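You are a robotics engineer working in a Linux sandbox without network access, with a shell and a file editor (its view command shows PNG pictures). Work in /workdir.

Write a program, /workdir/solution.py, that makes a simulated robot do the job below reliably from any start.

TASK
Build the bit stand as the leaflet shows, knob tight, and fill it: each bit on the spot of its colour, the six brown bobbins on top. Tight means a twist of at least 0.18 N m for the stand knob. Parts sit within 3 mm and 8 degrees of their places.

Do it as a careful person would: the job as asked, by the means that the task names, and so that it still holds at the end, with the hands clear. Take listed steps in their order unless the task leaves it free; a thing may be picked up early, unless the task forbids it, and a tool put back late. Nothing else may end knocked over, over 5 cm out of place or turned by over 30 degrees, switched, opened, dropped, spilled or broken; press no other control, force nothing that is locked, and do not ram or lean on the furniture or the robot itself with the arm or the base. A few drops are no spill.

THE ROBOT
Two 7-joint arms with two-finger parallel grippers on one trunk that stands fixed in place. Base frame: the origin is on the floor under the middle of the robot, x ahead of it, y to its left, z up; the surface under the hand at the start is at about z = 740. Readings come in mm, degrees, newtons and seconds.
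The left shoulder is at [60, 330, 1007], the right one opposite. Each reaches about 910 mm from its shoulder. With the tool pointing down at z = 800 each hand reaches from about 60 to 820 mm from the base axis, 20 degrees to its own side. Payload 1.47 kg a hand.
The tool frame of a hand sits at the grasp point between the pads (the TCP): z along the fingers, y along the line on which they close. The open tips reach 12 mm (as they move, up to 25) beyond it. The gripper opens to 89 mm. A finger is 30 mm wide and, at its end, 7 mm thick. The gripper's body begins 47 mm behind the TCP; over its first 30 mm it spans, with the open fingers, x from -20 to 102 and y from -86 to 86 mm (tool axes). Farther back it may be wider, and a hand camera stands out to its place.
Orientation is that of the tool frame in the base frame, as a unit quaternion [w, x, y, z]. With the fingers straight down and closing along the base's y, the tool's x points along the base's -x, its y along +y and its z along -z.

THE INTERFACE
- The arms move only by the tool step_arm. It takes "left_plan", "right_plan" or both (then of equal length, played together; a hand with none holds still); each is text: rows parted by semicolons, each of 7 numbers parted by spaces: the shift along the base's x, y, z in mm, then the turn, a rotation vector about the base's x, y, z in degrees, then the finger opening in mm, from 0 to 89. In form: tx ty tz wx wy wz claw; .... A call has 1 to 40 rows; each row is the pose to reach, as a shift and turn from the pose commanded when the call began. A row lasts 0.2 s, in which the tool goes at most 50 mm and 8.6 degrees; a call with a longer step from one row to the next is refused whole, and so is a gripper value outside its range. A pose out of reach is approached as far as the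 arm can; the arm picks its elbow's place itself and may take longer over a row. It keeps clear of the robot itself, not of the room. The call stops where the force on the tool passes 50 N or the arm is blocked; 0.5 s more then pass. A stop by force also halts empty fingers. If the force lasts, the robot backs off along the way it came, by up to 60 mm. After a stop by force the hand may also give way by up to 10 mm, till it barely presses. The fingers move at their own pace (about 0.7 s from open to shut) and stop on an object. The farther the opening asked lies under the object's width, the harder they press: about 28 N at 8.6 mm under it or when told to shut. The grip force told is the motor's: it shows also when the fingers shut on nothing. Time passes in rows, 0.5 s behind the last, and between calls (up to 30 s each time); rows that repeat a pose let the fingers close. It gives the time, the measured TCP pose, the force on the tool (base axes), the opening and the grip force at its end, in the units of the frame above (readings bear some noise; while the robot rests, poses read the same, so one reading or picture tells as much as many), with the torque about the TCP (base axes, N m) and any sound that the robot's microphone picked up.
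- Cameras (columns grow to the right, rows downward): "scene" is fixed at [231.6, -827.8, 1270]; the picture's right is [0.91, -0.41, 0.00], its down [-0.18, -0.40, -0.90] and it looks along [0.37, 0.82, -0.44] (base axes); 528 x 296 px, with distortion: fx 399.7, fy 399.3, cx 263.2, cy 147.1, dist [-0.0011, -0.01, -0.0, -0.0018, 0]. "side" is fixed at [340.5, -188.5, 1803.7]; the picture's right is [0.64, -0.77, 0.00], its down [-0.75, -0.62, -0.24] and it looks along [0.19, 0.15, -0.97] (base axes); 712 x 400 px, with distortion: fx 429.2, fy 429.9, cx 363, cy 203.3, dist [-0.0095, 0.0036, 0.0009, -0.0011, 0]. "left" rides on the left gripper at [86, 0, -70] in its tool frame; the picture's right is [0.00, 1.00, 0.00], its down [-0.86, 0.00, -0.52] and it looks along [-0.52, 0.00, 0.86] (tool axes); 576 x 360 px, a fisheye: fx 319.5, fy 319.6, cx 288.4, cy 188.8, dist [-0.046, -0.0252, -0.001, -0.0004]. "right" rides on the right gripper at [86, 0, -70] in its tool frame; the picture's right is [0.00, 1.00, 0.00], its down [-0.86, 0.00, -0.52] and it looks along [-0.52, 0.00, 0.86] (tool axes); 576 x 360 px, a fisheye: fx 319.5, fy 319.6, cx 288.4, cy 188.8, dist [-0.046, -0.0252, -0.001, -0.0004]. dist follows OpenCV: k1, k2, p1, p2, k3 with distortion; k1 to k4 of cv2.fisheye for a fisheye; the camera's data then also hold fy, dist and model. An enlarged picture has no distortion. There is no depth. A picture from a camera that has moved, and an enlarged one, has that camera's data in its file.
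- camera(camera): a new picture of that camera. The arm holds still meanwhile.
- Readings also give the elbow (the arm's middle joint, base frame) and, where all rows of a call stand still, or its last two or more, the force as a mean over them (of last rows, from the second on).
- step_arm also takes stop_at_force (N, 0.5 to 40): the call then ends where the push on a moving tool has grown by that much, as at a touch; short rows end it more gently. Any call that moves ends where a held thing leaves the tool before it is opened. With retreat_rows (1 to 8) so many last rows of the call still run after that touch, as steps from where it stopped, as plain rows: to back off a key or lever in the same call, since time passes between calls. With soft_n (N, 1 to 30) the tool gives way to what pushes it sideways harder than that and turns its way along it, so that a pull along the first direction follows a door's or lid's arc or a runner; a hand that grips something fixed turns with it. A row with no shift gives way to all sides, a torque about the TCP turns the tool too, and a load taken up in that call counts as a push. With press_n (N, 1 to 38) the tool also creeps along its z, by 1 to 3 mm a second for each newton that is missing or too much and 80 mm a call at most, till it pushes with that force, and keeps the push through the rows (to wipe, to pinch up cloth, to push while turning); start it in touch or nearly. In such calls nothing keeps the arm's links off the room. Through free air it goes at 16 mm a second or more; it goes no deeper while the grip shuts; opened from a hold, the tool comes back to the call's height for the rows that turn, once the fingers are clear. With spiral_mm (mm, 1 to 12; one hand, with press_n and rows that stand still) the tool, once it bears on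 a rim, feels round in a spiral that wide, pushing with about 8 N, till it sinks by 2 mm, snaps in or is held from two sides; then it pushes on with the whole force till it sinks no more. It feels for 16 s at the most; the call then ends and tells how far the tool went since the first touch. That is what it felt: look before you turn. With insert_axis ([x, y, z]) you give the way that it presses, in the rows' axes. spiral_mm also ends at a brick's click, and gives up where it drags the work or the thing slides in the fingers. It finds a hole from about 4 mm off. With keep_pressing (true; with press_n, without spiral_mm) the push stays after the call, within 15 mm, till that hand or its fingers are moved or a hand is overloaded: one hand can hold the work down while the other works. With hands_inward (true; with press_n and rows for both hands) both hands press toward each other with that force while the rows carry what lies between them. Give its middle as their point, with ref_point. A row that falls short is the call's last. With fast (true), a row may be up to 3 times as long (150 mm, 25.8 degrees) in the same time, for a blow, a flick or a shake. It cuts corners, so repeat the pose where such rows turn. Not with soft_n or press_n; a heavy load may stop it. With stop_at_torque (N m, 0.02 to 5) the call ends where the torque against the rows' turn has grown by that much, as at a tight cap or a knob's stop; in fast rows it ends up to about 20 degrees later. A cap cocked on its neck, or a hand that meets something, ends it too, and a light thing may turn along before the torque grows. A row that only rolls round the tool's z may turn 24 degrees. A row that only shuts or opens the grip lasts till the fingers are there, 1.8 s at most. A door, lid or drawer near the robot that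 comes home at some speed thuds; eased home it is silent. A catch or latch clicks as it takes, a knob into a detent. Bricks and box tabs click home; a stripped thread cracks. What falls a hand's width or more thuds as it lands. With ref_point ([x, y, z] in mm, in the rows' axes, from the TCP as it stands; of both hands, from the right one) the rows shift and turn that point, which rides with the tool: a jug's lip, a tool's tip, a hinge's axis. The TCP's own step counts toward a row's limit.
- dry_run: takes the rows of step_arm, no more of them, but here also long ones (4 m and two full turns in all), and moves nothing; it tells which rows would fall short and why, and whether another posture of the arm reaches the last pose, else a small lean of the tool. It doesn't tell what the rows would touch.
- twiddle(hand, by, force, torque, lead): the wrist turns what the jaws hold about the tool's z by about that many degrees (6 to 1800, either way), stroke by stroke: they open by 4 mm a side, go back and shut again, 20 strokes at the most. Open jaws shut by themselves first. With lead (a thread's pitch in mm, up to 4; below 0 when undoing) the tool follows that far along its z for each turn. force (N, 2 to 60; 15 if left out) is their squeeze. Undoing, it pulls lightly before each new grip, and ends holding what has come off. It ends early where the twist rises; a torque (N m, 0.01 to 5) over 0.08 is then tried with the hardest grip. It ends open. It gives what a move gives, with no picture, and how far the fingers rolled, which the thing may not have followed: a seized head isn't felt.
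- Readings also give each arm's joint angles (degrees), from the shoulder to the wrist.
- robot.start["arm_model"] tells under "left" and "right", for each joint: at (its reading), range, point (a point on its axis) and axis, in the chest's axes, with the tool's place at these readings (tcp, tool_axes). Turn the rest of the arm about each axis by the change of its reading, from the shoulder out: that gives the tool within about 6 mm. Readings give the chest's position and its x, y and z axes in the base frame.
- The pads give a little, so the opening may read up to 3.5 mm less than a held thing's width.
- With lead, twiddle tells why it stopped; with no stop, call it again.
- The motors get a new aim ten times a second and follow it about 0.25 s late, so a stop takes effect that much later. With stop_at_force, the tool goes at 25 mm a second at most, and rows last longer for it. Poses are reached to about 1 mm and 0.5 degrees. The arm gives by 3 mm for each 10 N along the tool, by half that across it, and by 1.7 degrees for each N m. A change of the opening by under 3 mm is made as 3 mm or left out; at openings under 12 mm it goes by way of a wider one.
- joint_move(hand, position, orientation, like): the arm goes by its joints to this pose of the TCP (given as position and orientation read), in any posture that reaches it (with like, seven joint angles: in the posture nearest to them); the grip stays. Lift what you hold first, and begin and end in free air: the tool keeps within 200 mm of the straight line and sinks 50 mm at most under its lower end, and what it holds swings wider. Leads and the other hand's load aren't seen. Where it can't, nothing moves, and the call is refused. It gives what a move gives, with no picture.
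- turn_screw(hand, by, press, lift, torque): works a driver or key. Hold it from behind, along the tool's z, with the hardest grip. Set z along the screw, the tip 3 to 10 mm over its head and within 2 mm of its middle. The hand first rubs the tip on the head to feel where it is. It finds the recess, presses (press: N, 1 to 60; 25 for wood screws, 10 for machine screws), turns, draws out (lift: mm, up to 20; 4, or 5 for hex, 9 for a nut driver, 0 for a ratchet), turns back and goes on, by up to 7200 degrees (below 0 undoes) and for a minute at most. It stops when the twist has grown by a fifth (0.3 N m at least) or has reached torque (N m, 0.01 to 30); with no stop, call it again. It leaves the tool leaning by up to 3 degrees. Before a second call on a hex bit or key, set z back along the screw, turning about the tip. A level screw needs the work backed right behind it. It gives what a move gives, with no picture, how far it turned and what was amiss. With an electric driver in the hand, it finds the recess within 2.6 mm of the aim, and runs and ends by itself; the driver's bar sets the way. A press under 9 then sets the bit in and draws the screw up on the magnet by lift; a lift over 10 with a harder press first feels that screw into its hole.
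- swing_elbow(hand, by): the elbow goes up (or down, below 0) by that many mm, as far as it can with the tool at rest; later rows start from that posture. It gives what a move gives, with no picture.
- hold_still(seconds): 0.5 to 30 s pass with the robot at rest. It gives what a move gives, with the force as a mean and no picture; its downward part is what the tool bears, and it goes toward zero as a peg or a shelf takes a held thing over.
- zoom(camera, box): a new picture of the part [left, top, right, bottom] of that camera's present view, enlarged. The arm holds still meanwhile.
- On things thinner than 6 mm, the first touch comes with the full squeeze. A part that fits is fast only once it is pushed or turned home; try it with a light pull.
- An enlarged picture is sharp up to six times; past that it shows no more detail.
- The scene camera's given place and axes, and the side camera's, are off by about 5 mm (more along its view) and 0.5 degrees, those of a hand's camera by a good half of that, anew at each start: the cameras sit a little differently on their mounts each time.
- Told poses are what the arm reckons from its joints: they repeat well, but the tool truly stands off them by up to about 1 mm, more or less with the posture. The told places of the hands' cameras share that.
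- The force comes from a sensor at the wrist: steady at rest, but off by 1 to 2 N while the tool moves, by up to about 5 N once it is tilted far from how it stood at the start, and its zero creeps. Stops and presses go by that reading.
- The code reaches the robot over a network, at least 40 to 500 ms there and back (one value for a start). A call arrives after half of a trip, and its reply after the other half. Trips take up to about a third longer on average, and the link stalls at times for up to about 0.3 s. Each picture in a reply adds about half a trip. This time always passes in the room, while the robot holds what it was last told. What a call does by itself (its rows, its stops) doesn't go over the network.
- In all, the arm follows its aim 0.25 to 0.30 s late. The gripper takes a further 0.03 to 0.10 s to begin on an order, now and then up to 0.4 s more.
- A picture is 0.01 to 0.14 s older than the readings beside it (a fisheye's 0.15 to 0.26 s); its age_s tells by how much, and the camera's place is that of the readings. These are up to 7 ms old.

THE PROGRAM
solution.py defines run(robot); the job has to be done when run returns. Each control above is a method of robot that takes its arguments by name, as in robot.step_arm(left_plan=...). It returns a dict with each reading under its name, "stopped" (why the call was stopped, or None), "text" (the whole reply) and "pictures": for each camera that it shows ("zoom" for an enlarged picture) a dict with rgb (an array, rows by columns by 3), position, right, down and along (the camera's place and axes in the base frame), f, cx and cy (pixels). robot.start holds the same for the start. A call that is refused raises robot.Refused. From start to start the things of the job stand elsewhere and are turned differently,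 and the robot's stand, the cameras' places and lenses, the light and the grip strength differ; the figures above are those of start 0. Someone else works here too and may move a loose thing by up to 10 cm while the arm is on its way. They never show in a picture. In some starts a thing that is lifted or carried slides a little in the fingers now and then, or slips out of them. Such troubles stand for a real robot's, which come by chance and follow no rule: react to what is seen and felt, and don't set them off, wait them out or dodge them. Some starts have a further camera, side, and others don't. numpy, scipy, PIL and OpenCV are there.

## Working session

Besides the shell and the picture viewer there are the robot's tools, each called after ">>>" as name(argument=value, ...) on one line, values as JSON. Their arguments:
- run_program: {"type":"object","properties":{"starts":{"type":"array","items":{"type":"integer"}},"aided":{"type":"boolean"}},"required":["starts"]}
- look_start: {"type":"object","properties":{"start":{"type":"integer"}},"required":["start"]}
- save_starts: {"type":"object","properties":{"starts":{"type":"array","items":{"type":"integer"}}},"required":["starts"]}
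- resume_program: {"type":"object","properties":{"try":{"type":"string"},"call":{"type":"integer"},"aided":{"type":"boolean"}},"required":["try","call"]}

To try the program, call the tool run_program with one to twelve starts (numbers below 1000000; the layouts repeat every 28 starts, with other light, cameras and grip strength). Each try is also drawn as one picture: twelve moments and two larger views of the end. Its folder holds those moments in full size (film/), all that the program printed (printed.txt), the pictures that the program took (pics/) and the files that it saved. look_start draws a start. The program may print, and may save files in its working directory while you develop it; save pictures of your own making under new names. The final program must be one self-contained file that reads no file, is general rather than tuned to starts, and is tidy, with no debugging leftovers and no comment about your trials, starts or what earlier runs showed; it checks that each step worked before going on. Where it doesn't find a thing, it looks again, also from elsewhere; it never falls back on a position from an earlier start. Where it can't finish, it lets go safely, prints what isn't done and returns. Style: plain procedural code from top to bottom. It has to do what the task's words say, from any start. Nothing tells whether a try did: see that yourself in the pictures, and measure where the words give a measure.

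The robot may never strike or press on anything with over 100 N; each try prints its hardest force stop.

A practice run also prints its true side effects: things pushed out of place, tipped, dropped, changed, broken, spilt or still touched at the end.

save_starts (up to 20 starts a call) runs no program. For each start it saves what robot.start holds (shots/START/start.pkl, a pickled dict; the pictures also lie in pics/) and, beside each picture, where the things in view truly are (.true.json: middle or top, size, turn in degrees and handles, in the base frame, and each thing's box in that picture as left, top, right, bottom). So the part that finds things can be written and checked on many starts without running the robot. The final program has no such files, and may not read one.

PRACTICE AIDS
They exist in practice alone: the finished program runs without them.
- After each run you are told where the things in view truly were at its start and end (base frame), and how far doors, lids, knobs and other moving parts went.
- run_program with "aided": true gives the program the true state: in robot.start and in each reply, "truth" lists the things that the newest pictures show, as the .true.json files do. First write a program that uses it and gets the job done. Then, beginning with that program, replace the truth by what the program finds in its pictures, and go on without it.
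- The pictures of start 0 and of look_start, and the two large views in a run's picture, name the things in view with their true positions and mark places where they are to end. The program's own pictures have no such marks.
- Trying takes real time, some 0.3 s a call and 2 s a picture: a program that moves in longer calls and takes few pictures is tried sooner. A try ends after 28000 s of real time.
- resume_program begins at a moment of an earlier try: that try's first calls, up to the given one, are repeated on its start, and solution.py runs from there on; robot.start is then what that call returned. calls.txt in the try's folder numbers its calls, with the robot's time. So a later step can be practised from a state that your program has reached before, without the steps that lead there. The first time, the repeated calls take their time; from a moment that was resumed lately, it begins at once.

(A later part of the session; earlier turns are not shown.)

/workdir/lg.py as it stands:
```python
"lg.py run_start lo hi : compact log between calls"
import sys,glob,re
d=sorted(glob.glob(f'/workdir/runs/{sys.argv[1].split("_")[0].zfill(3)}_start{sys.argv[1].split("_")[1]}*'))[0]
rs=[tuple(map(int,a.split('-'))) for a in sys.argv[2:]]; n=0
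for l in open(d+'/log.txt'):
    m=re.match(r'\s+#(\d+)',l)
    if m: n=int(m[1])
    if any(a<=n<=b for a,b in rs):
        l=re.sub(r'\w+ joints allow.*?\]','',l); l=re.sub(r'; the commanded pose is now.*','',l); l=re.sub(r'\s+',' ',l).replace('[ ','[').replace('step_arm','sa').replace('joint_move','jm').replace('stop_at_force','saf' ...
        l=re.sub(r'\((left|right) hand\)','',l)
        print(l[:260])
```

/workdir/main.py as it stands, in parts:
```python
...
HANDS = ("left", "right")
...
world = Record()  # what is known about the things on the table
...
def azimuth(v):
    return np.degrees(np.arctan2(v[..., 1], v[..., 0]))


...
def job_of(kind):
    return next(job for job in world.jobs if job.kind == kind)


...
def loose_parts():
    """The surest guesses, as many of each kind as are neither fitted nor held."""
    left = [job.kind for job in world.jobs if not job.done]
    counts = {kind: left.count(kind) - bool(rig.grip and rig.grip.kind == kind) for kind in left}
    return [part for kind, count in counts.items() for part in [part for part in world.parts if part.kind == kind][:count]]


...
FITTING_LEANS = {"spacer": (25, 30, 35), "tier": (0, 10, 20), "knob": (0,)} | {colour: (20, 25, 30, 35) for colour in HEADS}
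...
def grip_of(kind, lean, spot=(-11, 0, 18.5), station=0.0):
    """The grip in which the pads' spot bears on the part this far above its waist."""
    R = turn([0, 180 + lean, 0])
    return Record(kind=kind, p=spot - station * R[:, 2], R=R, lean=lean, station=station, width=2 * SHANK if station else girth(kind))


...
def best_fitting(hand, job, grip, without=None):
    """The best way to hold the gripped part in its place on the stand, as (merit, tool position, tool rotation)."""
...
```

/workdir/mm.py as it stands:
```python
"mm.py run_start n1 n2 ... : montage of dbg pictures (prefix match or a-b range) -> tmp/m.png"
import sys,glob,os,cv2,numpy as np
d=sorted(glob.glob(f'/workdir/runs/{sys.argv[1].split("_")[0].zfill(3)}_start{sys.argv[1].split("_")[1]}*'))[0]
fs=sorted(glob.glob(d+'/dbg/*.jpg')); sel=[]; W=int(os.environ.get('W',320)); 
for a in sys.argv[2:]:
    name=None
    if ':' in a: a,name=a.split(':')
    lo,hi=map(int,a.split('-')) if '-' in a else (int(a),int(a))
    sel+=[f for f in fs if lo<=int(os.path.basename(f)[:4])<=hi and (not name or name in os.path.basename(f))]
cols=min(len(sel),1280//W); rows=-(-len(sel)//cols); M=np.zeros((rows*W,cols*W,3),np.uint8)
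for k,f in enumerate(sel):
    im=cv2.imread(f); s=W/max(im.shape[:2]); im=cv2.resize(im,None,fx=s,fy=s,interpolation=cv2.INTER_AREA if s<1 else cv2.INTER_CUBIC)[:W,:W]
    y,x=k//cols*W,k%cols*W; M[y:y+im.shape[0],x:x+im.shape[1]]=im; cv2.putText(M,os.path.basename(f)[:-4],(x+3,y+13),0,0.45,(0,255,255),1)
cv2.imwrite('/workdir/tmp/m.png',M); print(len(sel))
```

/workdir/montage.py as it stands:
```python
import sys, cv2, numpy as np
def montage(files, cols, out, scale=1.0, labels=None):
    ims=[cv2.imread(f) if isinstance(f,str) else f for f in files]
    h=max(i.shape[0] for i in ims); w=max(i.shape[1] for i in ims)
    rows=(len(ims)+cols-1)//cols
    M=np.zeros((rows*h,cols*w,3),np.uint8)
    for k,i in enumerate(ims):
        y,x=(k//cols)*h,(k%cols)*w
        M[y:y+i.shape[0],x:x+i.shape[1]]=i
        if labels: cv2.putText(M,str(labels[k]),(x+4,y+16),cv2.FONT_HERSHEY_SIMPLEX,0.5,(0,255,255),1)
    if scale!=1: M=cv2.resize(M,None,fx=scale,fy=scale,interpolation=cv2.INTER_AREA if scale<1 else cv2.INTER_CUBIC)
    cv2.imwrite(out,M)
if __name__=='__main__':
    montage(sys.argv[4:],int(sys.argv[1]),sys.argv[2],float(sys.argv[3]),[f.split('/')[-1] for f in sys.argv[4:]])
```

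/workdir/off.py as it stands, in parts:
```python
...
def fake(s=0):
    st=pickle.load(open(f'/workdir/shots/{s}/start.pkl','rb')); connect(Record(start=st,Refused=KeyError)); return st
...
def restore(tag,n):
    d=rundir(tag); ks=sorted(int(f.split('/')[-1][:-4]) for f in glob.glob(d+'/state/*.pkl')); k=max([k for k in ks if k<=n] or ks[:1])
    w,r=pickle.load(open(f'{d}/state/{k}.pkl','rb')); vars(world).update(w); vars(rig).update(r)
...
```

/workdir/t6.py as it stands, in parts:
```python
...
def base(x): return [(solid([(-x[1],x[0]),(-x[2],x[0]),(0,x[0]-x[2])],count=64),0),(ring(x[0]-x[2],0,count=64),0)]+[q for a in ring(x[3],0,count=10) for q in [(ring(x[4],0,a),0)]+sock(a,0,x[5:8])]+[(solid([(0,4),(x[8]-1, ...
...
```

View /workdir/tmp/m.png

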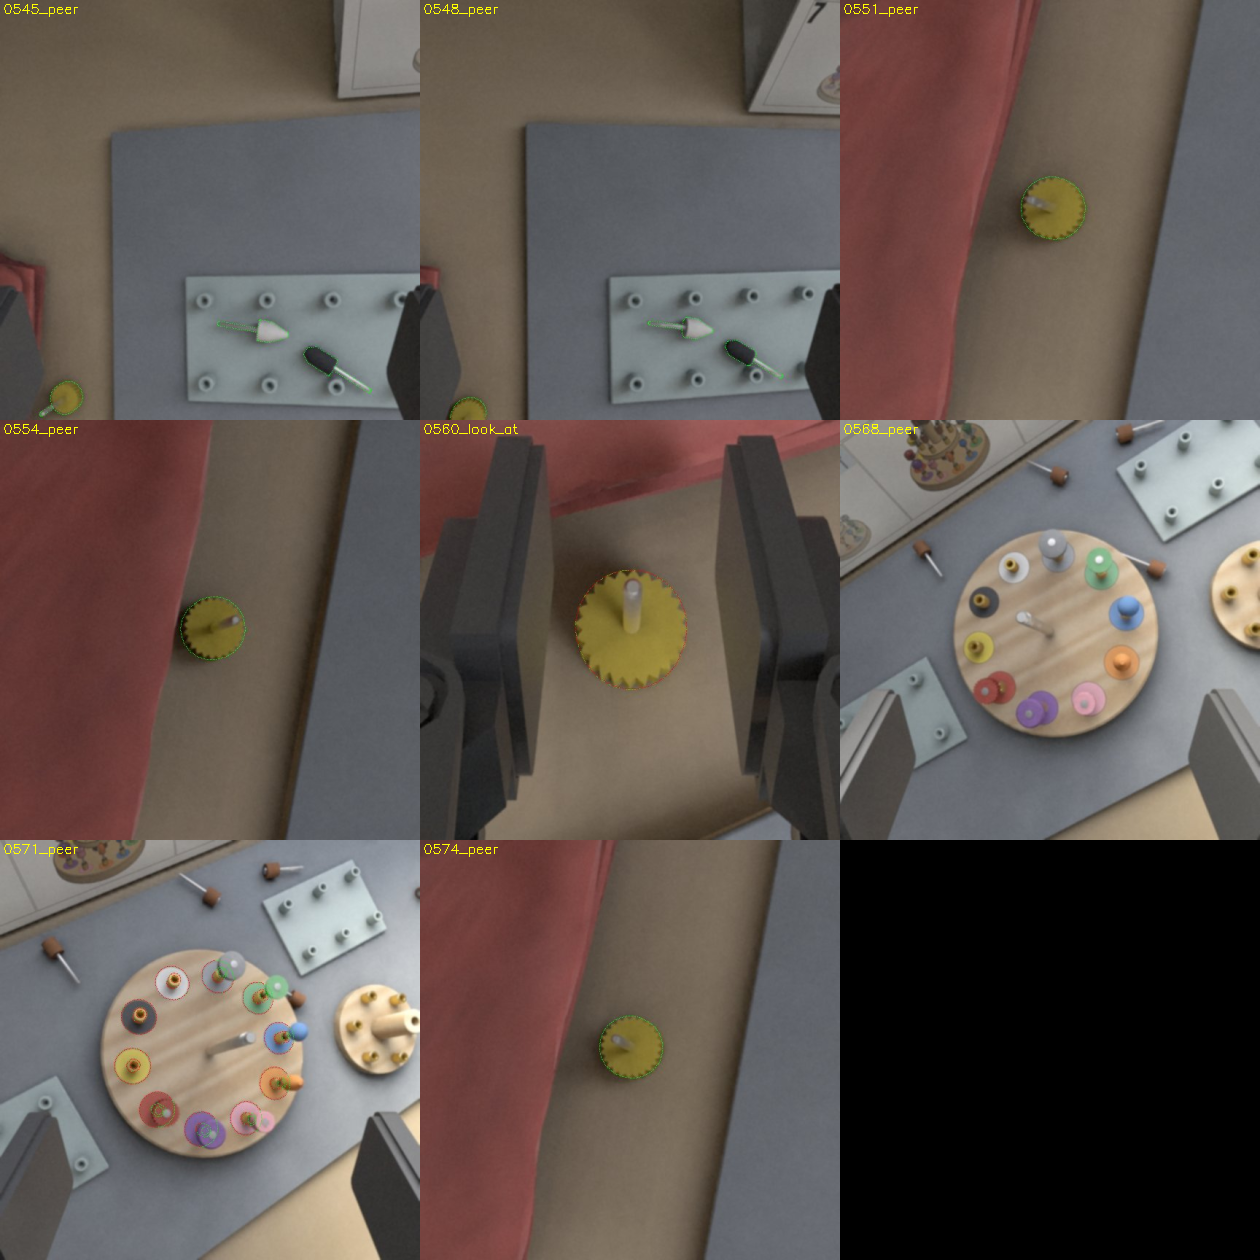

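```bash
cd /workdir; cat off.py | head -60; cat > t44.py <<'E'
from off import *
fake(39); 
for n in (541,571,890,922):
    restore('22_39',n); job=job_of('yellow')
    print(n,world.base.p,azimuth(world.base.R[:,0]),[(p.kind,p.p.round(),round(p.trust,2)) for p in loose_parts()],world.snags)
    for hand in HANDS: print(hand,{lean: round(best_fitting(hand, job, grip_of('yellow', lean, (-9 * (lean > 0), 0, 17)))[0],1) for lean in FITTING_LEANS['yellow']})
E
python t44.py
```

```text
"offline helpers"
import pickle,numpy as np,cv2,time
import main as M
from main import *
from montage import montage
np.set_printoptions(precision=2,suppress=True,linewidth=200)
def fake(s=0):
    st=pickle.load(open(f'/workdir/shots/{s}/start.pkl','rb')); connect(Record(start=st,Refused=KeyError)); return st
def rgb_of(view,g=0.7): return np.clip((np.clip(np.exp(view.image)-12,0,255)[...,::-1]/255.)**g*255,0,255).astype(np.uint8).copy()
def draw(view,shape,p,R,im=None,col=(0,255,0),screens=()):
    if im is None: im=rgb_of(view)
    X,N=outline(view,shape,p,R,screens)
    for u,v in project(view,X): cv2.circle(im,(int(round(u)),int(round(v))),0,col,-1)
    return im

import glob,json,re
from PIL import Image
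def rundir(tag): return sorted(glob.glob(f'/workdir/runs/{tag.split("_")[0].zfill(3)}_start{tag.split("_")[1]}*'))[0]
def restore(tag,n):
    d=rundir(tag); ks=sorted(int(f.split('/')[-1][:-4]) for f in glob.glob(d+'/state/*.pkl')); k=max([k for k in ks if k<=n] or ks[:1])
    w,r=pickle.load(open(f'{d}/state/{k}.pkl','rb')); vars(world).update(w); vars(rig).update(r)
def picture(tag,n,hand,width):
    zs=[int(l.split()[0]) for l in open(rundir(tag)+'/calls.txt') if l.split()[-1]=='zoom']; fs=sorted(glob.glob(rundir(tag)+'/pics/*_zoom.json'),key=lambda f:int(f.split('/')[-1].split('_')[0]))
    f=fs[zs.index(n-(tag[:2]=='12')*sum(int(k)<n for k in re.findall(r'#(\d+) \w+ REFUSED',open(rundir(tag)+'/log.txt').read())))][:-5]; pic=json.load(open(f+'.json')); pic['rgb']=np.array(Image.open(f+'.png').convert('RGB'))
    rig.readings[hand+'_grip_width']=width; v=view_of(pic,hand); v.n=n; return v
def nums(s): return np.array(s.split(),float)
def sheet(ims,W=320,labels=None,out='/workdir/tmp/m.png'):
    ims=[cv2.resize(im,None,fx=W/max(im.shape[:2]),fy=W/max(im.shape[:2]),interpolation=cv2.INTER_AREA) for im in ims]; montage(ims,min(len(ims),1280//W),out,1,labels)
541 [620.16  10.54 771.47] 0.13578732272334607 [('yellow', array([649.,  74., 808.]), np.float64(0.61)), ('black', array([607., 239., 760.]), np.float64(0.79)), ('white', array([627., 277., 762.]), np.float64(0.63)), ('spacer', array([ 513., -239.,  769.]), np.float64(0.74)), ('tier', array([ 555., -158.,  796.]), 0.97), ('knob', array([ 706., -363.,  774.]), np.float64(0.68)), ('brown', array([ 657., -294.,  757.]), np.float64(0.8)), ('brown', array([744., -66., 757.]), np.float64(0.76)), ('brown', array([758.,  82., 757.]), np.float64(0.74)), ('brown', array([622., -94., 755.]), np.float64(0.73)), ('brown', array([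 761., -250.,  757.]), np.float64(0.72)), ('brown', array([ 743., -135.,  758.]), np.float64(0.72))] []
left {20: np.float64(-inf), 25: np.float64(-inf), 30: np.float64(-inf), 35: np.float64(-inf)}
right {20: np.float64(-inf), 25: np.float64(-inf), 30: np.float64(-inf), 35: np.float64(-inf)}
571 [620.25  11.26 771.47] -0.06815135071791058 [('yellow', array([573., 430., 745.]), np.float64(0.66)), ('black', array([608., 240., 760.]), np.float64(0.84)), ('white', array([627., 277., 762.]), np.float64(0.59)), ('spacer', array([ 513., -239.,  769.]), np.float64(0.74)), ('tier', array([ 555., -158.,  796.]), 0.97), ('knob', array([ 706., -363.,  774.]), np.float64(0.68)), ('brown', array([ 657., -294.,  757.]), np.float64(0.8)), ('brown', array([744., -66., 757.]), np.float64(0.76)), ('brown', array([758.,  82., 757.]), np.float64(0.74)), ('brown', array([622., -94., 755.]), np.float64(0.73)), ('brown', array([ 761., -250.,  757.]), np.float64(0.72)), ('brown', array([ 743., -135.,  758.]), np.float64(0.72))] []
left {20: np.float64(4.9), 25: np.float64(4.8), 30: np.float64(4.8), 35: np.float64(4.7)}
right {20: np.float64(1.1), 25: np.float64(1.4), 30: np.float64(1.2), 35: np.float64(1.4)}
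890 [619.24  11.9  771.47] 0.5560297729184152 [('yellow', array([574., 431., 747.]), np.float64(0.51)), ('spacer', array([ 513., -236.,  765.]), np.float64(0.7)), ('tier', array([ 555., -158.,  796.]), 0.93), ('knob', array([ 706., -363.,  774.]), np.float64(0.72)), ('brown', array([623., -94., 757.]), np.float64(0.81)), ('brown', array([ 761., -251.,  757.]), np.float64(0.79)), ('brown', array([ 657., -293.,  757.]), np.float64(0.73)), ('brown', array([ 744., -134.,  757.]), np.float64(0.73)), ('brown', array([756.,  81., 757.]), np.float64(0.7)), ('brown', array([744., -66., 757.]), np.float64(0.61))] []
left {20: np.float64(4.9), 25: np.float64(4.8), 30: np.float64(4.8), 35: np.float64(4.7)}
right {20: np.float64(1.1), 25: np.float64(1.4), 30: np.float64(1.2), 35: np.float64(1.4)}
922 [619.24  11.9  771.47] 0.5560297729184152 [('yellow', array([650.,  75., 808.]), np.float64(0.62)), ('spacer', array([ 512., -238.,  769.]), np.float64(0.72)), ('tier', array([ 556., -158.,  796.]), 0.97), ('knob', array([ 706., -363.,  773.]), np.float64(0.68)), ('brown', array([623., -94., 757.]), np.float64(0.83)), ('brown', array([ 657., -294.,  757.]), np.float64(0.81)), ('brown', array([744., -66., 757.]), np.float64(0.79)), ('brown', array([ 761., -250.,  757.]), np.float64(0.76)), ('brown', array([758.,  82., 757.]), np.float64(0.73)), ('brown', array([ 744., -134.,  757.]), np.float64(0.72))] []
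left {20: np.float64(-inf), 25: np.float64(-inf), 30: np.float64(-inf), 35: np.float64(-inf)}
right {20: np.float64(-inf), 25: np.float64(-inf), 30: np.float64(-inf), 35: np.float64(-inf)}
```

```bash
cd /workdir; python lg.py 22_39 890-1460 | grep -E "plan_shifting|STOP|hover_over" | cut -c1-230 | grep -v "d\[-*0\.0* " | head -50; W=420 python mm.py 22_39 930-1400:look_at
```

```text
 plan_shifting 0.4s [left, <kind=yellow p=[-13. 0. 21.] R=[-0.87 0. 0.5 ] lean=120 station=0>, [568.79 419.06 766.92], z[0.31 0.83 -0.46]] 
 fit hover_over n[946] d[-0.11 -0.8 0. ] t[1.49 -0.45 0.03] s0.53 
 #948 sa l12 {'saf': 3} t1727 p[569.2 417.1 787.9] w26.6 g0.1 F[0. -0.9 -0.4] M0.05 J[14 31 -3 123 -85 62 152] STOP row 6 : touch; the commanded pose now lies on the row's line, as far along as the tool got 
 plan_shifting 0.4s [left, <kind=yellow p=[-13. 0. 21.] R=[-0.87 0. 0.5 ] lean=120 station=0>, [568.11 420.12 766.93], z[0.39 0.78 -0.49]] 
 fit hover_over n[969] d[-0.32 -0.55 0. ] t[0.25 -1.19 -0.01] s0.52 
 fit hover_over n[969] d[0.01 0.01 0. ] t[-0.02 -0.3 -0. ] s0.52 
 #971 sa l12 {'saf': 3} t1768 p[567.5 419.4 794.2] w27.4 g0.2 F[-0.1 -0.8 -0.4] M0.03 J[9 26 -1 128 -92 56 151] STOP row 4 : touch; the commanded pose now lies on the row's line, as far along as the tool got 
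 plan_shifting 0.5s [left, <kind=yellow p=[-13. 0. 22.] R=[-0.87 0. 0.5 ] lean=120 station=0>, [568.57 420.05 768.66], z[0.31 0.79 -0.54]] 
 fit hover_over n[992] d[-0.14 -0.42 0. ] t[4.56 0.47 0.1 ] s0.51 
 fit hover_over n[992] d[0.02 0.02 0. ] t[0.32 -0.2 0. ] s0.50 
 #994 sa l12 {'saf': 3} t1809 p[568.6 417.8 788.3] w26.6 g0.1 F[0.1 -1.5 -0.6] M0.07 J[5 30 6 123 -87 63 151] STOP row 6 : touch; the commanded pose now lies on the row's line, as far along as the tool got 
 plan_shifting 0.5s [left, <kind=yellow p=[-13. 0. 21.] R=[-0.87 0. 0.5 ] lean=120 station=0>, [567.63 420.2 766.99], z[0.43 0.76 -0.48]] 
 fit hover_over n[1015] d[-0.06 -0.67 0. ] t[-0.67 -1.65 -0.04] s0.52 
 fit hover_over n[1015] d[0.01 0.01 0. ] t[-0.01 -0.2 -0. ] s0.52 
 #1017 sa l12 {'saf': 3} t1852 p[566.9 418.8 793.6] w27.4 g0.1 F[0.1 -1. -0.5] M0.08 J[8 25 -1 130 -98 55 153] STOP row 4 : touch; the commanded pose now lies on the row's line, as far along as the tool got 
 plan_shifting 0.5s [left, <kind=yellow p=[-13. 0. 21.] R=[-0.87 0. 0.5 ] lean=120 station=0>, [567.57 420.13 766.96], z[0.42 0.76 -0.49]] 
 fit hover_over n[1069] d[-0.12 -0.41 0. ] t[1.32 -0.11 -0.01] s0.52 
 fit hover_over n[1069] d[0.02 0.01 0. ] t[0.19 -0.24 -0.01] s0.52 
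 #1071 sa l12 {'saf': 3} t1938 p[567.4 418.9 792.5] w27.4 g0.0 F[0.4 -1. -0.6] M0.1 J[2 26 7 129 -97 59 151] STOP row 4 : touch; the commanded pose now lies on the row's line, as far along as the tool got 
 plan_shifting 0.4s [left, <kind=yellow p=[-13. 0. 21.] R=[-0.87 0. 0.5 ] lean=120 station=0>, [569.14 419.78 767.22], z[0.32 0.8 -0.51]] 
 fit hover_over n[1118] d[0.23 -0.15 0. ] t[1. -0.82 -0.02] s0.52 
 #1120 sa l12 {'saf': 3} t2021 p[569.9 419.2 790.8] w26.6 g0.1 F[0. -1. -0.5] M0.04 J[4 29 6 125 -89 61 149] STOP row 5 : touch; the commanded pose now lies on the row's line, as far along as the tool got 
 plan_shifting 0.4s [left, <kind=yellow p=[-13. 0. 22.] R=[-0.87 0. 0.5 ] lean=120 station=0>, [570.06 418.25 767.43], z[0.22 0.84 -0.5 ]] 
 fit hover_over n[1173] d[-0.01 -0.4 0. ] t[0.91 -1.3 -0. ] s0.50 
 fit hover_over n[1173] d[0.01 0. 0. ] t[0.12 -0.13 0. ] s0.50 
 #1175 sa l12 {'saf': 3} t2106 p[569.9 417.1 784.6] w27.4 g0.0 F[-0.1 -1.4 -0.5] M0.04 J[14 32 -4 120 -78 61 150] STOP row 7 : touch; the commanded pose now lies on the row's line, as far along as the tool got 
 plan_shifting 0.5s [left, <kind=yellow p=[-13. 0. 21.] R=[-0.87 0. 0.5 ] lean=120 station=0>, [571.76 418.97 767.09], z[0.1 0.86 -0.5 ]] 
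 fit hover_over n[1234] d[0.01 -0.1 0. ] t[0.95 -0.19 0.01] s0.49 
 fit hover_over n[1234] d[0.01 0.02 0. ] t[0.18 0.05 0. ] s0.49 
 #1236 sa l12 {'saf': 3} t2199 p[572.1 418.5 782.8] w26.6 g0.1 F[0. -1.4 -0.1] M0.02 J[17 37 -6 113 -68 65 146] STOP row 8 : touch; the commanded pose now lies on the row's line, as far along as the tool got 
 plan_shifting 0.5s [left, <kind=yellow p=[-13. 0. 21.] R=[-0.87 0. 0.5 ] lean=120 station=0>, [569.65 419.42 766.93], z[0.27 0.83 -0.49]] 
 fit hover_over n[1288] d[-0.13 -0.45 0. ] t[-0.19 -0.32 -0. ] s0.51 
 fit hover_over n[1288] d[0.01 0.02 0. ] t[0.18 -0.03 0. ] s0.51 
 #1290 sa l12 {'saf': 3} t2290 p[569.8 418.4 787.6] w27.4 g0.1 F[0.4 -1.1 -0.5] M0.09 J[13 31 -3 122 -81 59 148] STOP row 6 : touch; the commanded pose now lies on the row's line, as far along as the tool got 
 plan_shifting 0.5s [left, <kind=yellow p=[-13. 0. 21.] R=[-0.87 0. 0.5 ] lean=120 station=0>, [572.81 418.74 766.92], z[0.04 0.87 -0.49]] 
 fit hover_over n[1343] d[-0.07 -0.65 0. ] t[0.33 -0.33 -0.01] s0.50 
 fit hover_over n[1343] d[0.01 0.01 0. ] t[-0.02 -0.02 -0. ] s0.50 
 #1345 sa l12 {'saf': 3} t2379 p[572.6 417.6 779.3] w27.7 g0.1 F[-0.1 -1.3 -0.2] M0.0 J[16 39 -5 110 -64 68 145] STOP row 9 : touch; the commanded pose now lies on the row's line, as far along as the tool got 
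 plan_shifting 0.5s [left, <kind=yellow p=[-13. 0. 21.] R=[-0.87 0. 0.5 ] lean=120 station=0>, [570.23 419.18 766.95], z[0.21 0.84 -0.5 ]] 
 fit hover_over n[1398] d[0.2 -0.13 0. ] t[0.74 -0.25 0. ] s0.50 
 #1400 sa l12 {'saf': 3} t2467 p[570.5 418. 785.1] w26.6 g0.1 F[0.1 -0.9 -0.6] M0.04 J[15 33 -5 119 -76 61 147] STOP row 7 : touch; the commanded pose now lies on the row's line, as far along as the tool got 
 plan_shifting 0.4s [left, <kind=yellow p=[-13. 0. 21.] R=[-0.87 0. 0.5 ] lean=120 station=0>, [569.28 419.67 766.96], z[0.29 0.82 -0.5 ]] 
 fit hover_over n[1447] d[0.09 -0.49 0. ] t[0.56 -0.14 -0. ] s0.51 
 fit hover_over n[1447] d[-0.01 0.02 0. ] t[0.27 -0.1 -0. ] s0.51 
 #1449 sa l12 {'saf': 3} t2546 p[569.9 418.6 788.2] w27.4 g0.1 F[0.4 -0.9 0. ] M0.04 J[12 30 -2 123 -84 59 149] STOP row 6 : touch; the commanded pose now lies on the row's line, as far along as the tool got 
11
```

View /workdir/tmp/m.png

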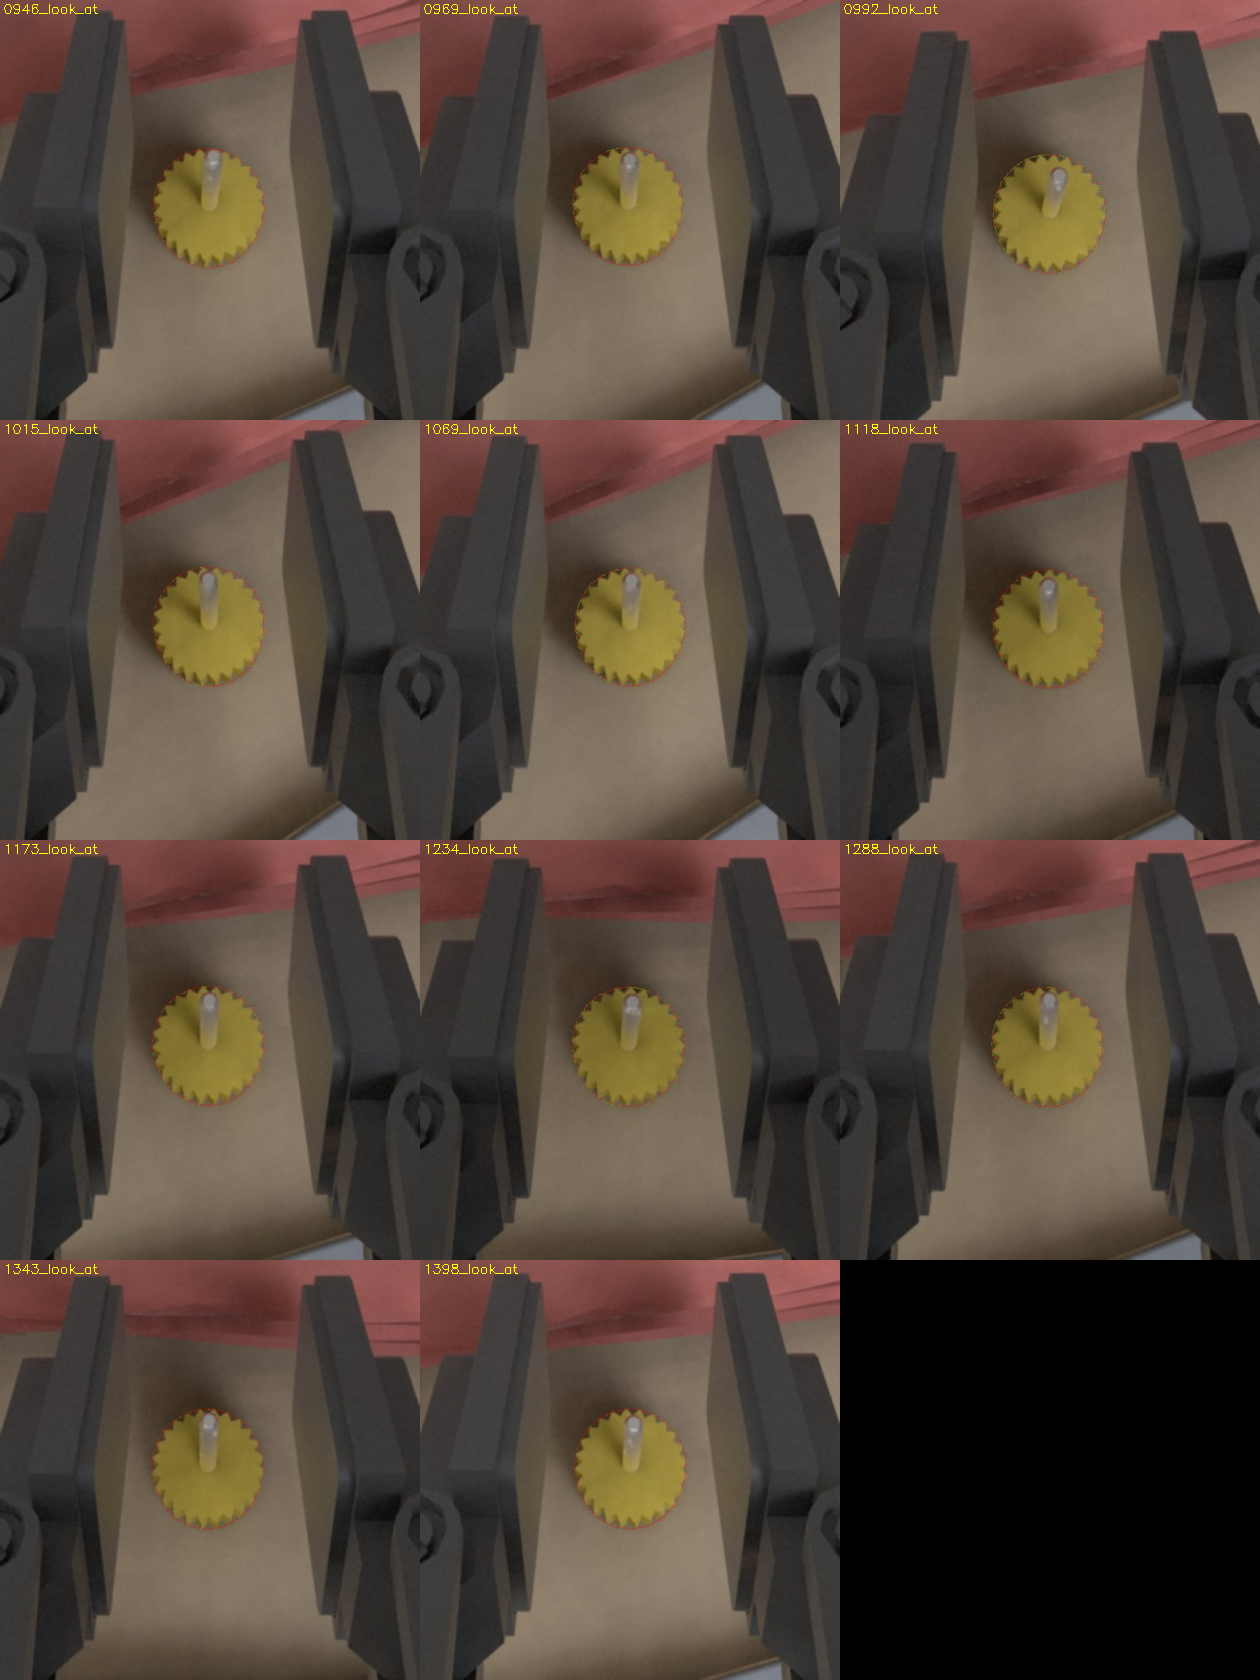

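View /workdir/runs/022_start39/film.png

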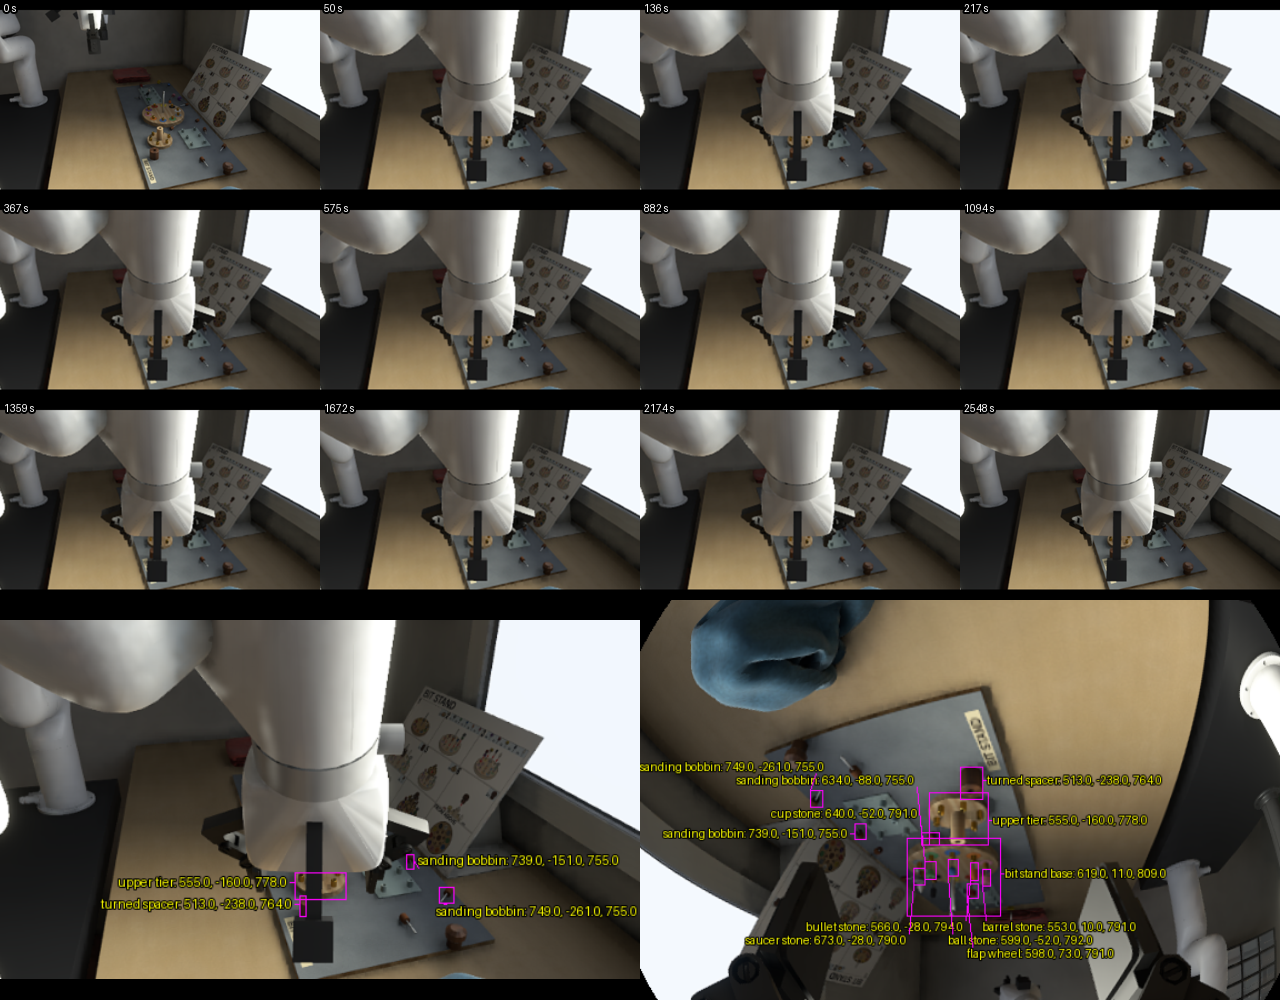

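```bash
cd /workdir; for a in "22_32 560-735" "22_34 590-633"; do echo "## $a"; python lg.py $a | grep -vE "^ #[0-9]+ (jm|sa l[0-9]+ t|sa r[0-9]+ t)" | cut -c1-170; done
```

```text
## 22_32 560-735
 #564 sa l6 {'saf': 5} t1201 p[680.2 -21.5 869.9] w11.2 g28.3 F[-0.6 -0.6 -0.8] M0.06 J[19 41 7 83 28 39 112] 
 fit side_view n[567] d[0.27 -0.27 -0.51] t[0. 0. 0.] s0.61 
 fit check_grip n[566] d[0.02 0.02 -0.04] t[0.06 -0.11 1.38] s0.76 
 fit check_grip n[566] d[0.45 -1.36 -0.39] t[1.02 0.31 -0. ] s0.78 
 fit check_grip n[567] d[0.26 -0.83 -0.72] t[-0.52 -0.16 -0. ] s0.76 
 fit check_grip n[566, 567] d[0.04 -0.33 0.35] t[0.92 0.02 0.22] s0.76 
 grip <kind=white p=[-11.84 -0.13 21.05] R=[-0.51 -0. -0.86] lean=30 station=0.00 hand=left> 
 fit sight_stand n[566] d[-0.07 -0.28 -0.63] t[0. 0. 0.04] s0.80 
 #568 sa l1 {'saf': 4} t1206 p[680. -19.8 833.4] w11.2 g27.6 F[-0.5 -0.6 -0.7] M0.05 J[19 44 8 84 30 35 109] 
 fit check_grip n[570] d[0.17 0.04 0.06] t[0.18 -0.32 0.94] s0.56 
 fit check_grip n[570] d[0.93 -2.55 -0.71] t[0.05 0.1 0. ] s0.58 
 grip <kind=white p=[-11.88 0.04 21.01] R=[-0.51 -0.01 -0.86] lean=30 station=0.00 hand=left> 
 tip [0. 0. 0.] 
 fit sight_stand n[566, 570] d[0.02 0.17 0.61] t[0. 0. 0.03] s0.77 
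 fit sight_mouth n[570] d[-1.31 0.37 -1.38] t[0. 0. 0.] s0.39 
 #573 sa l31 {'saf': 9, 'soft_n': 1.5} t1217 p[677.1 -18.8 827.9] w11.2 g28.2 F[-0.3 -0.4 1.7] M0.03 J[19 44 8 85 30 34 108] 
 sunk [1.47 -0.7 -1.33] 
 fit side_view n[577] d[0. -0.15 -0.48] t[0. 0. 0.] s0.61 
 fit check_grip n[576] d[-0.12 -0.05 0.03] t[0.32 0.77 0.36] s0.76 
 fit check_grip n[576] d[0.06 -0.47 -0.08] t[0.78 0.89 0.02] s0.77 
 fit check_grip n[577] d[-0.08 0.25 -0.54] t[-1.39 -0.44 0. ] s0.76 
 fit check_grip n[576, 577] d[0.03 -0.49 0.44] t[0.84 0.17 0.16] s0.73 
 grip <kind=white p=[-12.03 -0.21 21.18] R=[-0.51 0. -0.86] lean=30 station=0.00 hand=left> 
 fit sight_stand n[576] d[-0.02 -0.29 -0.28] t[0. 0. -0.03] s0.80 
 #578 sa l1 {'saf': 4} t1223 p[679.8 -20.3 834. ] w11.2 g27.5 F[-0.2 -0.8 -0.9] M0.04 J[19 44 8 84 30 35 109] 
 fit check_grip n[580] d[0.1 0.04 -0.03] t[0.69 0.24 0.8 ] s0.57 
 fit check_grip n[580] d[0.98 -2.7 -0.79] t[-0.28 -0.2 -0. ] s0.63 
 grip <kind=white p=[-12.01 -0.1 21.2 ] R=[-0.52 0. -0.85] lean=30 station=0.00 hand=left> 
 tip [0. 0. 0.] 
 fit sight_stand n[576, 580] d[0.07 0.07 0.25] t[0. 0. -0.01] s0.78 
 fit sight_mouth n[580] d[-0.54 0.91 -1.87] t[0. 0. 0.] s0.36 
 #583 sa l33 {'saf': 9, 'soft_n': 1.5} t1235 p[679. -15.6 827.8] w11.2 g28.2 F[-0.6 -1. 1.4] M0.05 J[18 44 8 85 31 34 108] 
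 sunk [0.84 -3.74 -1.59] 
 fit side_view n[587] d[0.08 -0.23 -0.64] t[0. 0. 0.] s0.62 
 fit check_grip n[586] d[0.08 0.01 0.07] t[-0.09 -0.2 0.16] s0.78 
 fit check_grip n[586] d[0.13 -0.2 0.03] t[0.09 -0.08 -0. ] s0.77 
 fit check_grip n[587] d[-0.15 0.49 -0.19] t[-1.26 -0.39 0. ] s0.77 
 fit check_grip n[586, 587] d[0.01 -0.24 0.2 ] t[0.54 0.07 0.07] s0.76 
 grip <kind=white p=[-11.83 -0.09 21. ] R=[-0.51 -0. -0.86] lean=30 station=0.00 hand=left> 
 fit sight_stand n[586] d[-0.08 0.02 -0.43] t[0. 0. 0.02] s0.79 
 #588 sa l1 {'saf': 4} t1241 p[680. -20. 832.9] w11.2 g27.3 F[-0.3 -0.5 -0.9] M0.06 J[19 44 8 84 30 35 109] 
 fit check_grip n[590] d[0.03 0.02 -0.04] t[0.66 0.34 -0.61] s0.57 
 fit check_grip n[590] d[0.96 -2.88 -0.83] t[-0.01 0.09 -0.11] s0.59 
 grip <kind=white p=[-11.8 -0.06 21.03] R=[-0.52 -0. -0.86] lean=30 station=0.00 hand=left> 
 tip [0. 0. 0.] 
 fit sight_stand n[586, 590] d[0.01 0.14 0.44] t[0. 0. -0.02] s0.78 
 fit sight_mouth n[590] d[-1.16 0.45 -1.45] t[0. 0. 0.] s0.39 
 #592 sa l33 {'saf': 9, 'soft_n': 1.5} t1252 p[678.1 -17.1 827.9] w11.2 g27.9 F[-0.5 -1.7 1.4] M0.08 J[19 44 8 85 31 34 108] 
 sunk [1.04 -2.62 -1.3 ] 
 fit side_view n[596] d[-0.09 -0.13 -0.58] t[0. 0. 0.] s0.62 
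 fit check_grip n[595] d[-0.04 -0.04 0.1 ] t[0.02 0.13 -0.63] s0.77 
 fit check_grip n[595] d[0.16 -0.52 -0.02] t[0.37 0.18 0. ] s0.78 
 fit check_grip n[596] d[0.08 -0.27 -0.33] t[-1.43 -0.45 0. ] s0.77 
 fit check_grip n[595, 596] d[0.01 -0.2 0.18] t[0.68 -0.04 0.05] s0.77 
 grip <kind=white p=[-12.21 -0.15 21.33] R=[-0.51 -0. -0.86] lean=30 station=0.00 hand=left> 
 fit sight_stand n[595] d[-0.09 -0.02 -0.33] t[0. 0. -0.01] s0.80 
 #597 sa l1 {'saf': 4} t1258 p[679.9 -19.4 833.4] w11.2 g27.6 F[-0.5 -0.7 -1.2] M0.07 J[19 44 8 84 31 35 109] 
 fit check_grip n[599] d[0.08 0.04 -0.04] t[0.96 0.12 0.04] s0.57 
 fit check_grip n[599] d[0.6 -1.55 -0.62] t[1.75 0.4 0.01] s0.57 
 grip <kind=white p=[-12.18 -0.06 21.35] R=[-0.52 -0.01 -0.85] lean=30 station=0.00 hand=left> 
 tip [0. 0. 0.] 
 fit sight_stand n[595, 599] d[0.15 0.05 0.24] t[0. 0. 0.04] s0.78 
 fit sight_mouth n[599] d[0.35 0.87 -1.33] t[0. 0. 0.] s0.40 
 #601 sa l34 {'saf': 9, 'soft_n': 1.5} t1269 p[678.7 -14.1 823.7] w11.2 g28.0 F[-0.3 -0.6 -1.2] M0.05 J[19 44 8 86 32 34 107] 
 sunk [1.65 -4.75 2.96] 
 #602 sa l16 {'saf': 9, 'soft_n': 1.5} t1273 p[678.6 -14. 818.9] w11.2 g28.0 F[-0.3 -0.8 0.1] M0.05 J[19 44 8 86 32 33 107] 
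 sunk [1.75 -4.85 7.76] 
 #603 sa l10 {'saf': 9, 'soft_n': 1.5} t1276 p[679.3 -14.1 814.8] w11.2 g28.1 F[-0.3 -0.8 1.1] M0.07 J[18 45 8 86 32 32 106] STOP row 10 : touch; the commanded pose now l
 sunk [0.7 -4.75 11.81] 
 fit sight_mouth n[605] d[-0.17 -0.47 1.03] t[0. 0. 0.] s0.46 
 beside False 
 seat white None 
white bit: the white bit is not right in its place 
 fit find_base n[614, 617] d[-0.3 0.09 0. ] t[0. 0. -0.07] s0.61 
 fit find_base n[614, 617] d[-0. -0. 0.] t[0. 0. 0.] s0.81 
=== white bit call 617 t1296 real 1834 cpu 72 
 seat white None 
 stock 2.5s brown79@724,-65,756/0.0 brown79@744,-142,756/-0.0 
 stock 2.2s spacer63@520,-302,765/1.0 
 stock 2.2s tier90@524,-201,797/1.0 spacer63@520,-302,765/1.0 
 stock 4.9s tier93@523,-202,796/1.0 brown84@749,-292,756/-0.0 brown84@725,-65,756/-0.0 brown75@750,-179,758/-0.3 brown75@767,-368,758/0.2 brown74@774,-244,756/-0.0 brown7
 stock 2.0s brown76@724,-65,756/-0.0 white63@720,-27,761/-0.6 
 plan_fitting 0.4s <kind=white p=[720.3 -26.73 760.71] R=[0.76 0.12 -0.63] score=0.63> [[left], None] 
 plan_shifting 0.4s [right, <kind=white p=[-9. 0. 18.5] R=[0.71 0. 0.71] lean=-135 station=0>, [726.86 -23.12 779.87], z[0.11 -0.08 -0.99]] 
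 #677 sa r6 {'saf': 5} t1407 p[726.2 -23.6 812.1] w19.2 g0.1 F[-0.7 -0.2 0.3] M0.02 J[27 67 -1 39 -6 70 15] 
 fit hover_over n[679] d[0.81 -0.09 0. ] t[0.08 -0.42 0.02] s0.80 
 fit hover_over n[679] d[-0. 0. 0.] t[0. -0.02 -0. ] s0.80 
 #681 sa r12 {'saf': 3} t1413 p[728.6 -23.2 780.6] w19.2 g0.0 F[-0.5 0.2 0.2] M0.01 J[27 69 -1 41 -6 66 15] 
 fit check_grip n[685] d[-0.2 -0.22 0.22] t[-0.5 -0.07 0.13] s0.63 
 fit check_grip n[685] d[-2.2 -0.75 -1.45] t[-0.19 0.69 -0.1 ] s0.72 
 grip <kind=white p=[-10.34 0.18 18.81] R=[0.71 0.01 0.71] lean=-135 station=0 hand=right> 
 #688 sa r6 {'saf': 5} t1434 p[388.5 -133. 784.2] w11.6 g27.8 F[-0.3 0.1 0.3] M-0.03 J[9 17 1 135 51 59 -149] 
 #689 sa r9 {'saf': 2} t1437 p[388.5 -133.3 768.5] w11.6 g27.7 F[-0.4 0. 0.9] M-0.03 J[9 20 2 135 52 57 -151] STOP row 9 : touch; the commanded pose now lies on the row's
=== white bit call 691 t1440 real 2045 cpu 88 
 stock 1.3s white57@384,-129,748/0.0 
 plan_fitting 0.6s <kind=white p=[384.46 -128.58 747.9 ] R=[-0.5 0.87 0.03] score=0.57> [[left], [left, <kind=white p=[-11. 0. 18.5] R=[-0.42 0. -0.91] lean=25 station=0.
 #705 sa l6 {'saf': 5} t1475 p[379.4 -117.7 798. ] w18.8 g0.0 F[-0.1 -1.3 -1.1] M0.13 J[50 43 0 140 -10 -67 0] 
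 fit hover_over n[707] d[0.02 0.19 0. ] t[-0.67 -0.39 0.1 ] s0.72 
 fit hover_over n[707] d[-0. -0.01 0. ] t[-0.06 -0.03 -0.04] s0.72 
 #709 sa l12 {'saf': 3} t1481 p[378. -118.3 765.8] w18.8 g0.1 F[-0.3 -1. -1.1] M0.13 J[51 50 0 136 -9 -70 -1] 
 fit check_grip n[713] d[0.12 -0.14 0.06] t[1.54 -1.8 0.25] s0.65 
 fit check_grip n[713] d[0.68 -1.24 -3.53] t[-1.86 -1.08 0.34] s0.76 
 grip <kind=white p=[-10.7 -0.03 18.76] R=[-0.42 0.01 -0.91] lean=25 station=0.00 hand=left> 
 #717 sa l6 {'saf': 5} t1498 p[691.5 -22.6 870.3] w11.2 g27.9 F[-0.4 -0.9 -0.2] M0.03 J[20 61 5 42 22 75 88] 
 fit side_view n[720] d[1.07 -0.69 -0.6 ] t[0. 0. 0.] s0.43 
 fit check_grip n[719] d[-0.04 -0.03 0.11] t[0.65 -0.36 0.32] s0.78 
 fit check_grip n[719] d[-1.26 -4.11 -1.61] t[3.32 -1.06 0. ] s0.81 
 grip <kind=white p=[-10.78 -0.06 18.67] R=[-0.43 0. -0.9 ] lean=25 station=0.00 hand=left> 
 fit sight_stand n[719] d[0.43 -0.98 -0.38] t[0. 0. 0.03] s0.80 
 #721 sa l1 {'saf': 4} t1503 p[692.3 -23.5 833.5] w11.2 g27.6 F[-0.4 -1.1 -0.9] M0.02 J[20 63 5 45 22 71 87] 
 fit check_grip n[723] d[-0.18 0.06 -0.01] t[-0.38 -0.23 0.53] s0.66 
 fit check_grip n[723] d[-1.04 -3.29 -1.44] t[1.48 -0.47 0. ] s0.76 
 grip <kind=white p=[-10.77 -0.25 18.69] R=[-0.43 -0. -0.9 ] lean=25 station=0.00 hand=left> 
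 tip [0. 0. 0.] 
 fit sight_stand n[719, 723] d[-0.18 -0.05 0.33] t[0. 0. 0.04] s0.79 
 fit sight_mouth n[723] d[-0.21 0.01 0.08] t[0. 0. 0.] s0.78 
 #725 sa l34 {'saf': 9, 'soft_n': 1.5} t1514 p[691.4 -22.3 819.3] w11.2 g28.1 F[-0.3 -1. -0.7] M0.03 J[20 64 5 47 22 69 86] 
 sunk [0.01 -1.07 9.03] 
 #726 sa l9 {'saf': 9, 'soft_n': 1.5} t1516 p[691.6 -22.4 815.4] w11.2 g27.9 F[-2.1 0.8 6.7] M0.0 J[20 64 5 48 22 68 85] 
 sunk [-0.21 -0.77 12.86] 
 fit sight_mouth n[728] d[0.43 0.15 -0.55] t[0. 0. 0.] s0.58 
 beside False 
 seat white (array([-0.71, 1.09, 0.21]), 0.75) 
=== spacer call 734 t1527 real 2188 cpu 91 
## 22_34 590-633
 fit check_grip n[592] d[0.28 -0.04 0.03] t[-3.11 1.31 1.63] s0.60 
 fit check_grip n[592] d[0.42 -0.74 -3.62] t[3.45 0.38 1.77] s0.64 
 grip <kind=white p=[-11.24 -0.28 18.34] R=[-0.46 0.03 -0.89] lean=25 station=0.00 hand=left> 
 #595 sa l6 {'saf': 5} t1288 p[679.3 -22. 867.8] w11.2 g27.9 F[-0.2 0.2 0.1] M0.01 J[22 41 5 82 26 40 114] 
 fit side_view n[599] d[-0.55 -0.26 -1.7 ] t[0. 0. 0.] s0.59 
 fit check_grip n[597] d[0.26 -0.01 0.29] t[-0.13 -1.61 -0.1 ] s0.73 
 fit check_grip n[597] d[0.95 -2.85 -0.8 ] t[1.12 -1.61 -0. ] s0.75 
 fit check_grip n[599] d[-0.25 0.87 -0.33] t[-1.97 -0.59 -0.06] s0.72 
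 fit check_grip n[597, 599] d[-0.14 -0.45 0.39] t[1.26 -0.43 -0.02] s0.71 
 grip <kind=white p=[-11.01 -0.27 17.83] R=[-0.44 -0.01 -0.9 ] lean=25 station=0.00 hand=left> 
 fit sight_stand n[597] d[1.84 -1.15 0.62] t[0. 0. 0.03] s0.79 
 #600 sa l1 {'saf': 4} t1295 p[681.7 -22.6 832. ] w11.2 g28.1 F[-0.4 0.2 0.3] M0.03 J[22 46 5 80 26 40 114] 
 fit check_grip n[602] d[0.18 0.05 0. ] t[1.13 1.04 -0.58] s0.53 
 fit check_grip n[602] d[1.56 -4.64 -0.85] t[-8.41 -1.84 -0.09] s0.69 
 grip <kind=white p=[-15.02 -0.1 20.75] R=[-0.3 0. -0.95] lean=25 station=0.00 hand=left> 
 tip [0. 0. 0.] 
 fit sight_stand n[597, 602] d[-0.06 0.23 0.69] t[0. 0. 0.] s0.78 
 fit sight_mouth n[602] d[1.15 0.13 0.31] t[0. 0. 0.] s0.34 
 fit side_view n[606] d[-0.81 -0.21 -1.99] t[0. 0. 0.] s0.61 
 fit check_grip n[605] d[-0.12 0.01 -0.16] t[0.06 0.31 0.12] s0.73 
 fit check_grip n[605] d[0.37 -1.74 -0.7 ] t[1.25 0.64 -0.05] s0.73 
 fit check_grip n[606] d[-1.33 4.47 0.92] t[7.01 2.08 -0.02] s0.72 
 fit check_grip n[605, 606] d[-0.04 -0.11 0.1 ] t[0.76 -0.2 -0.22] s0.72 
 grip <kind=white p=[-11.26 -0.27 17.94] R=[-0.43 0. -0.9 ] lean=25 station=0.00 hand=left> 
 fit sight_stand n[605] d[-0. -0.03 0.82] t[0. 0. -0.] s0.80 
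 #607 sa l1 {'saf': 4} t1303 p[681.4 -21.9 831.2] w11.2 g27.5 F[0. 0.3 0.2] M0.0 J[22 46 4 80 26 40 113] 
 fit check_grip n[609] d[0.14 0.05 -0.03] t[0.43 0.66 0.3 ] s0.55 
 fit check_grip n[609] d[0.74 -2.23 -0.89] t[1.51 0.86 -0.01] s0.61 
 grip <kind=white p=[-11.25 -0.12 17.96] R=[-0.44 0.01 -0.9 ] lean=25 station=0.00 hand=left> 
 tip [0. 0. 0.] 
 fit sight_stand n[605, 609] d[-0.02 -0.07 0.05] t[0. 0. 0.06] s0.78 
 fit sight_mouth n[609] d[1.33 0.22 0.23] t[0. 0. 0.] s0.32 
 #611 sa l32 {'saf': 9, 'soft_n': 1.5} t1313 p[682.1 -22.1 820.4] w11.2 g27.6 F[-0.3 -0.6 0.4] M0.01 J[22 47 5 80 26 39 113] 
 sunk [1.03 -0. 6.25] 
 #612 sa l11 {'saf': 9, 'soft_n': 1.5} t1316 p[682.4 -22.1 813.8] w11.2 g27.7 F[-2.6 1. 8. ] M-0.02 J[22 48 5 80 27 38 112] 
 sunk [0.79 0.2 12.77] 
 fit sight_mouth n[614] d[-0.65 -0.19 0.02] t[0. 0. 0.] s0.35 
 beside False 
 seat white None 
white bit: the white bit is not right in its place 
 fit find_base n[624, 627] d[0.77 -0.69 0. ] t[0. 0. 0.09] s0.60 
 fit find_base n[624, 627] d[-0.02 0.02 0. ] t[0. 0. -0.01] s0.77 
=== white bit call 627 t1338 real 1974 cpu 74 
 seat white (array([-1.77, -1.08, 0.7 ]), 0.69) 
=== spacer call 633 t1348 real 1985 cpu 74 
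```

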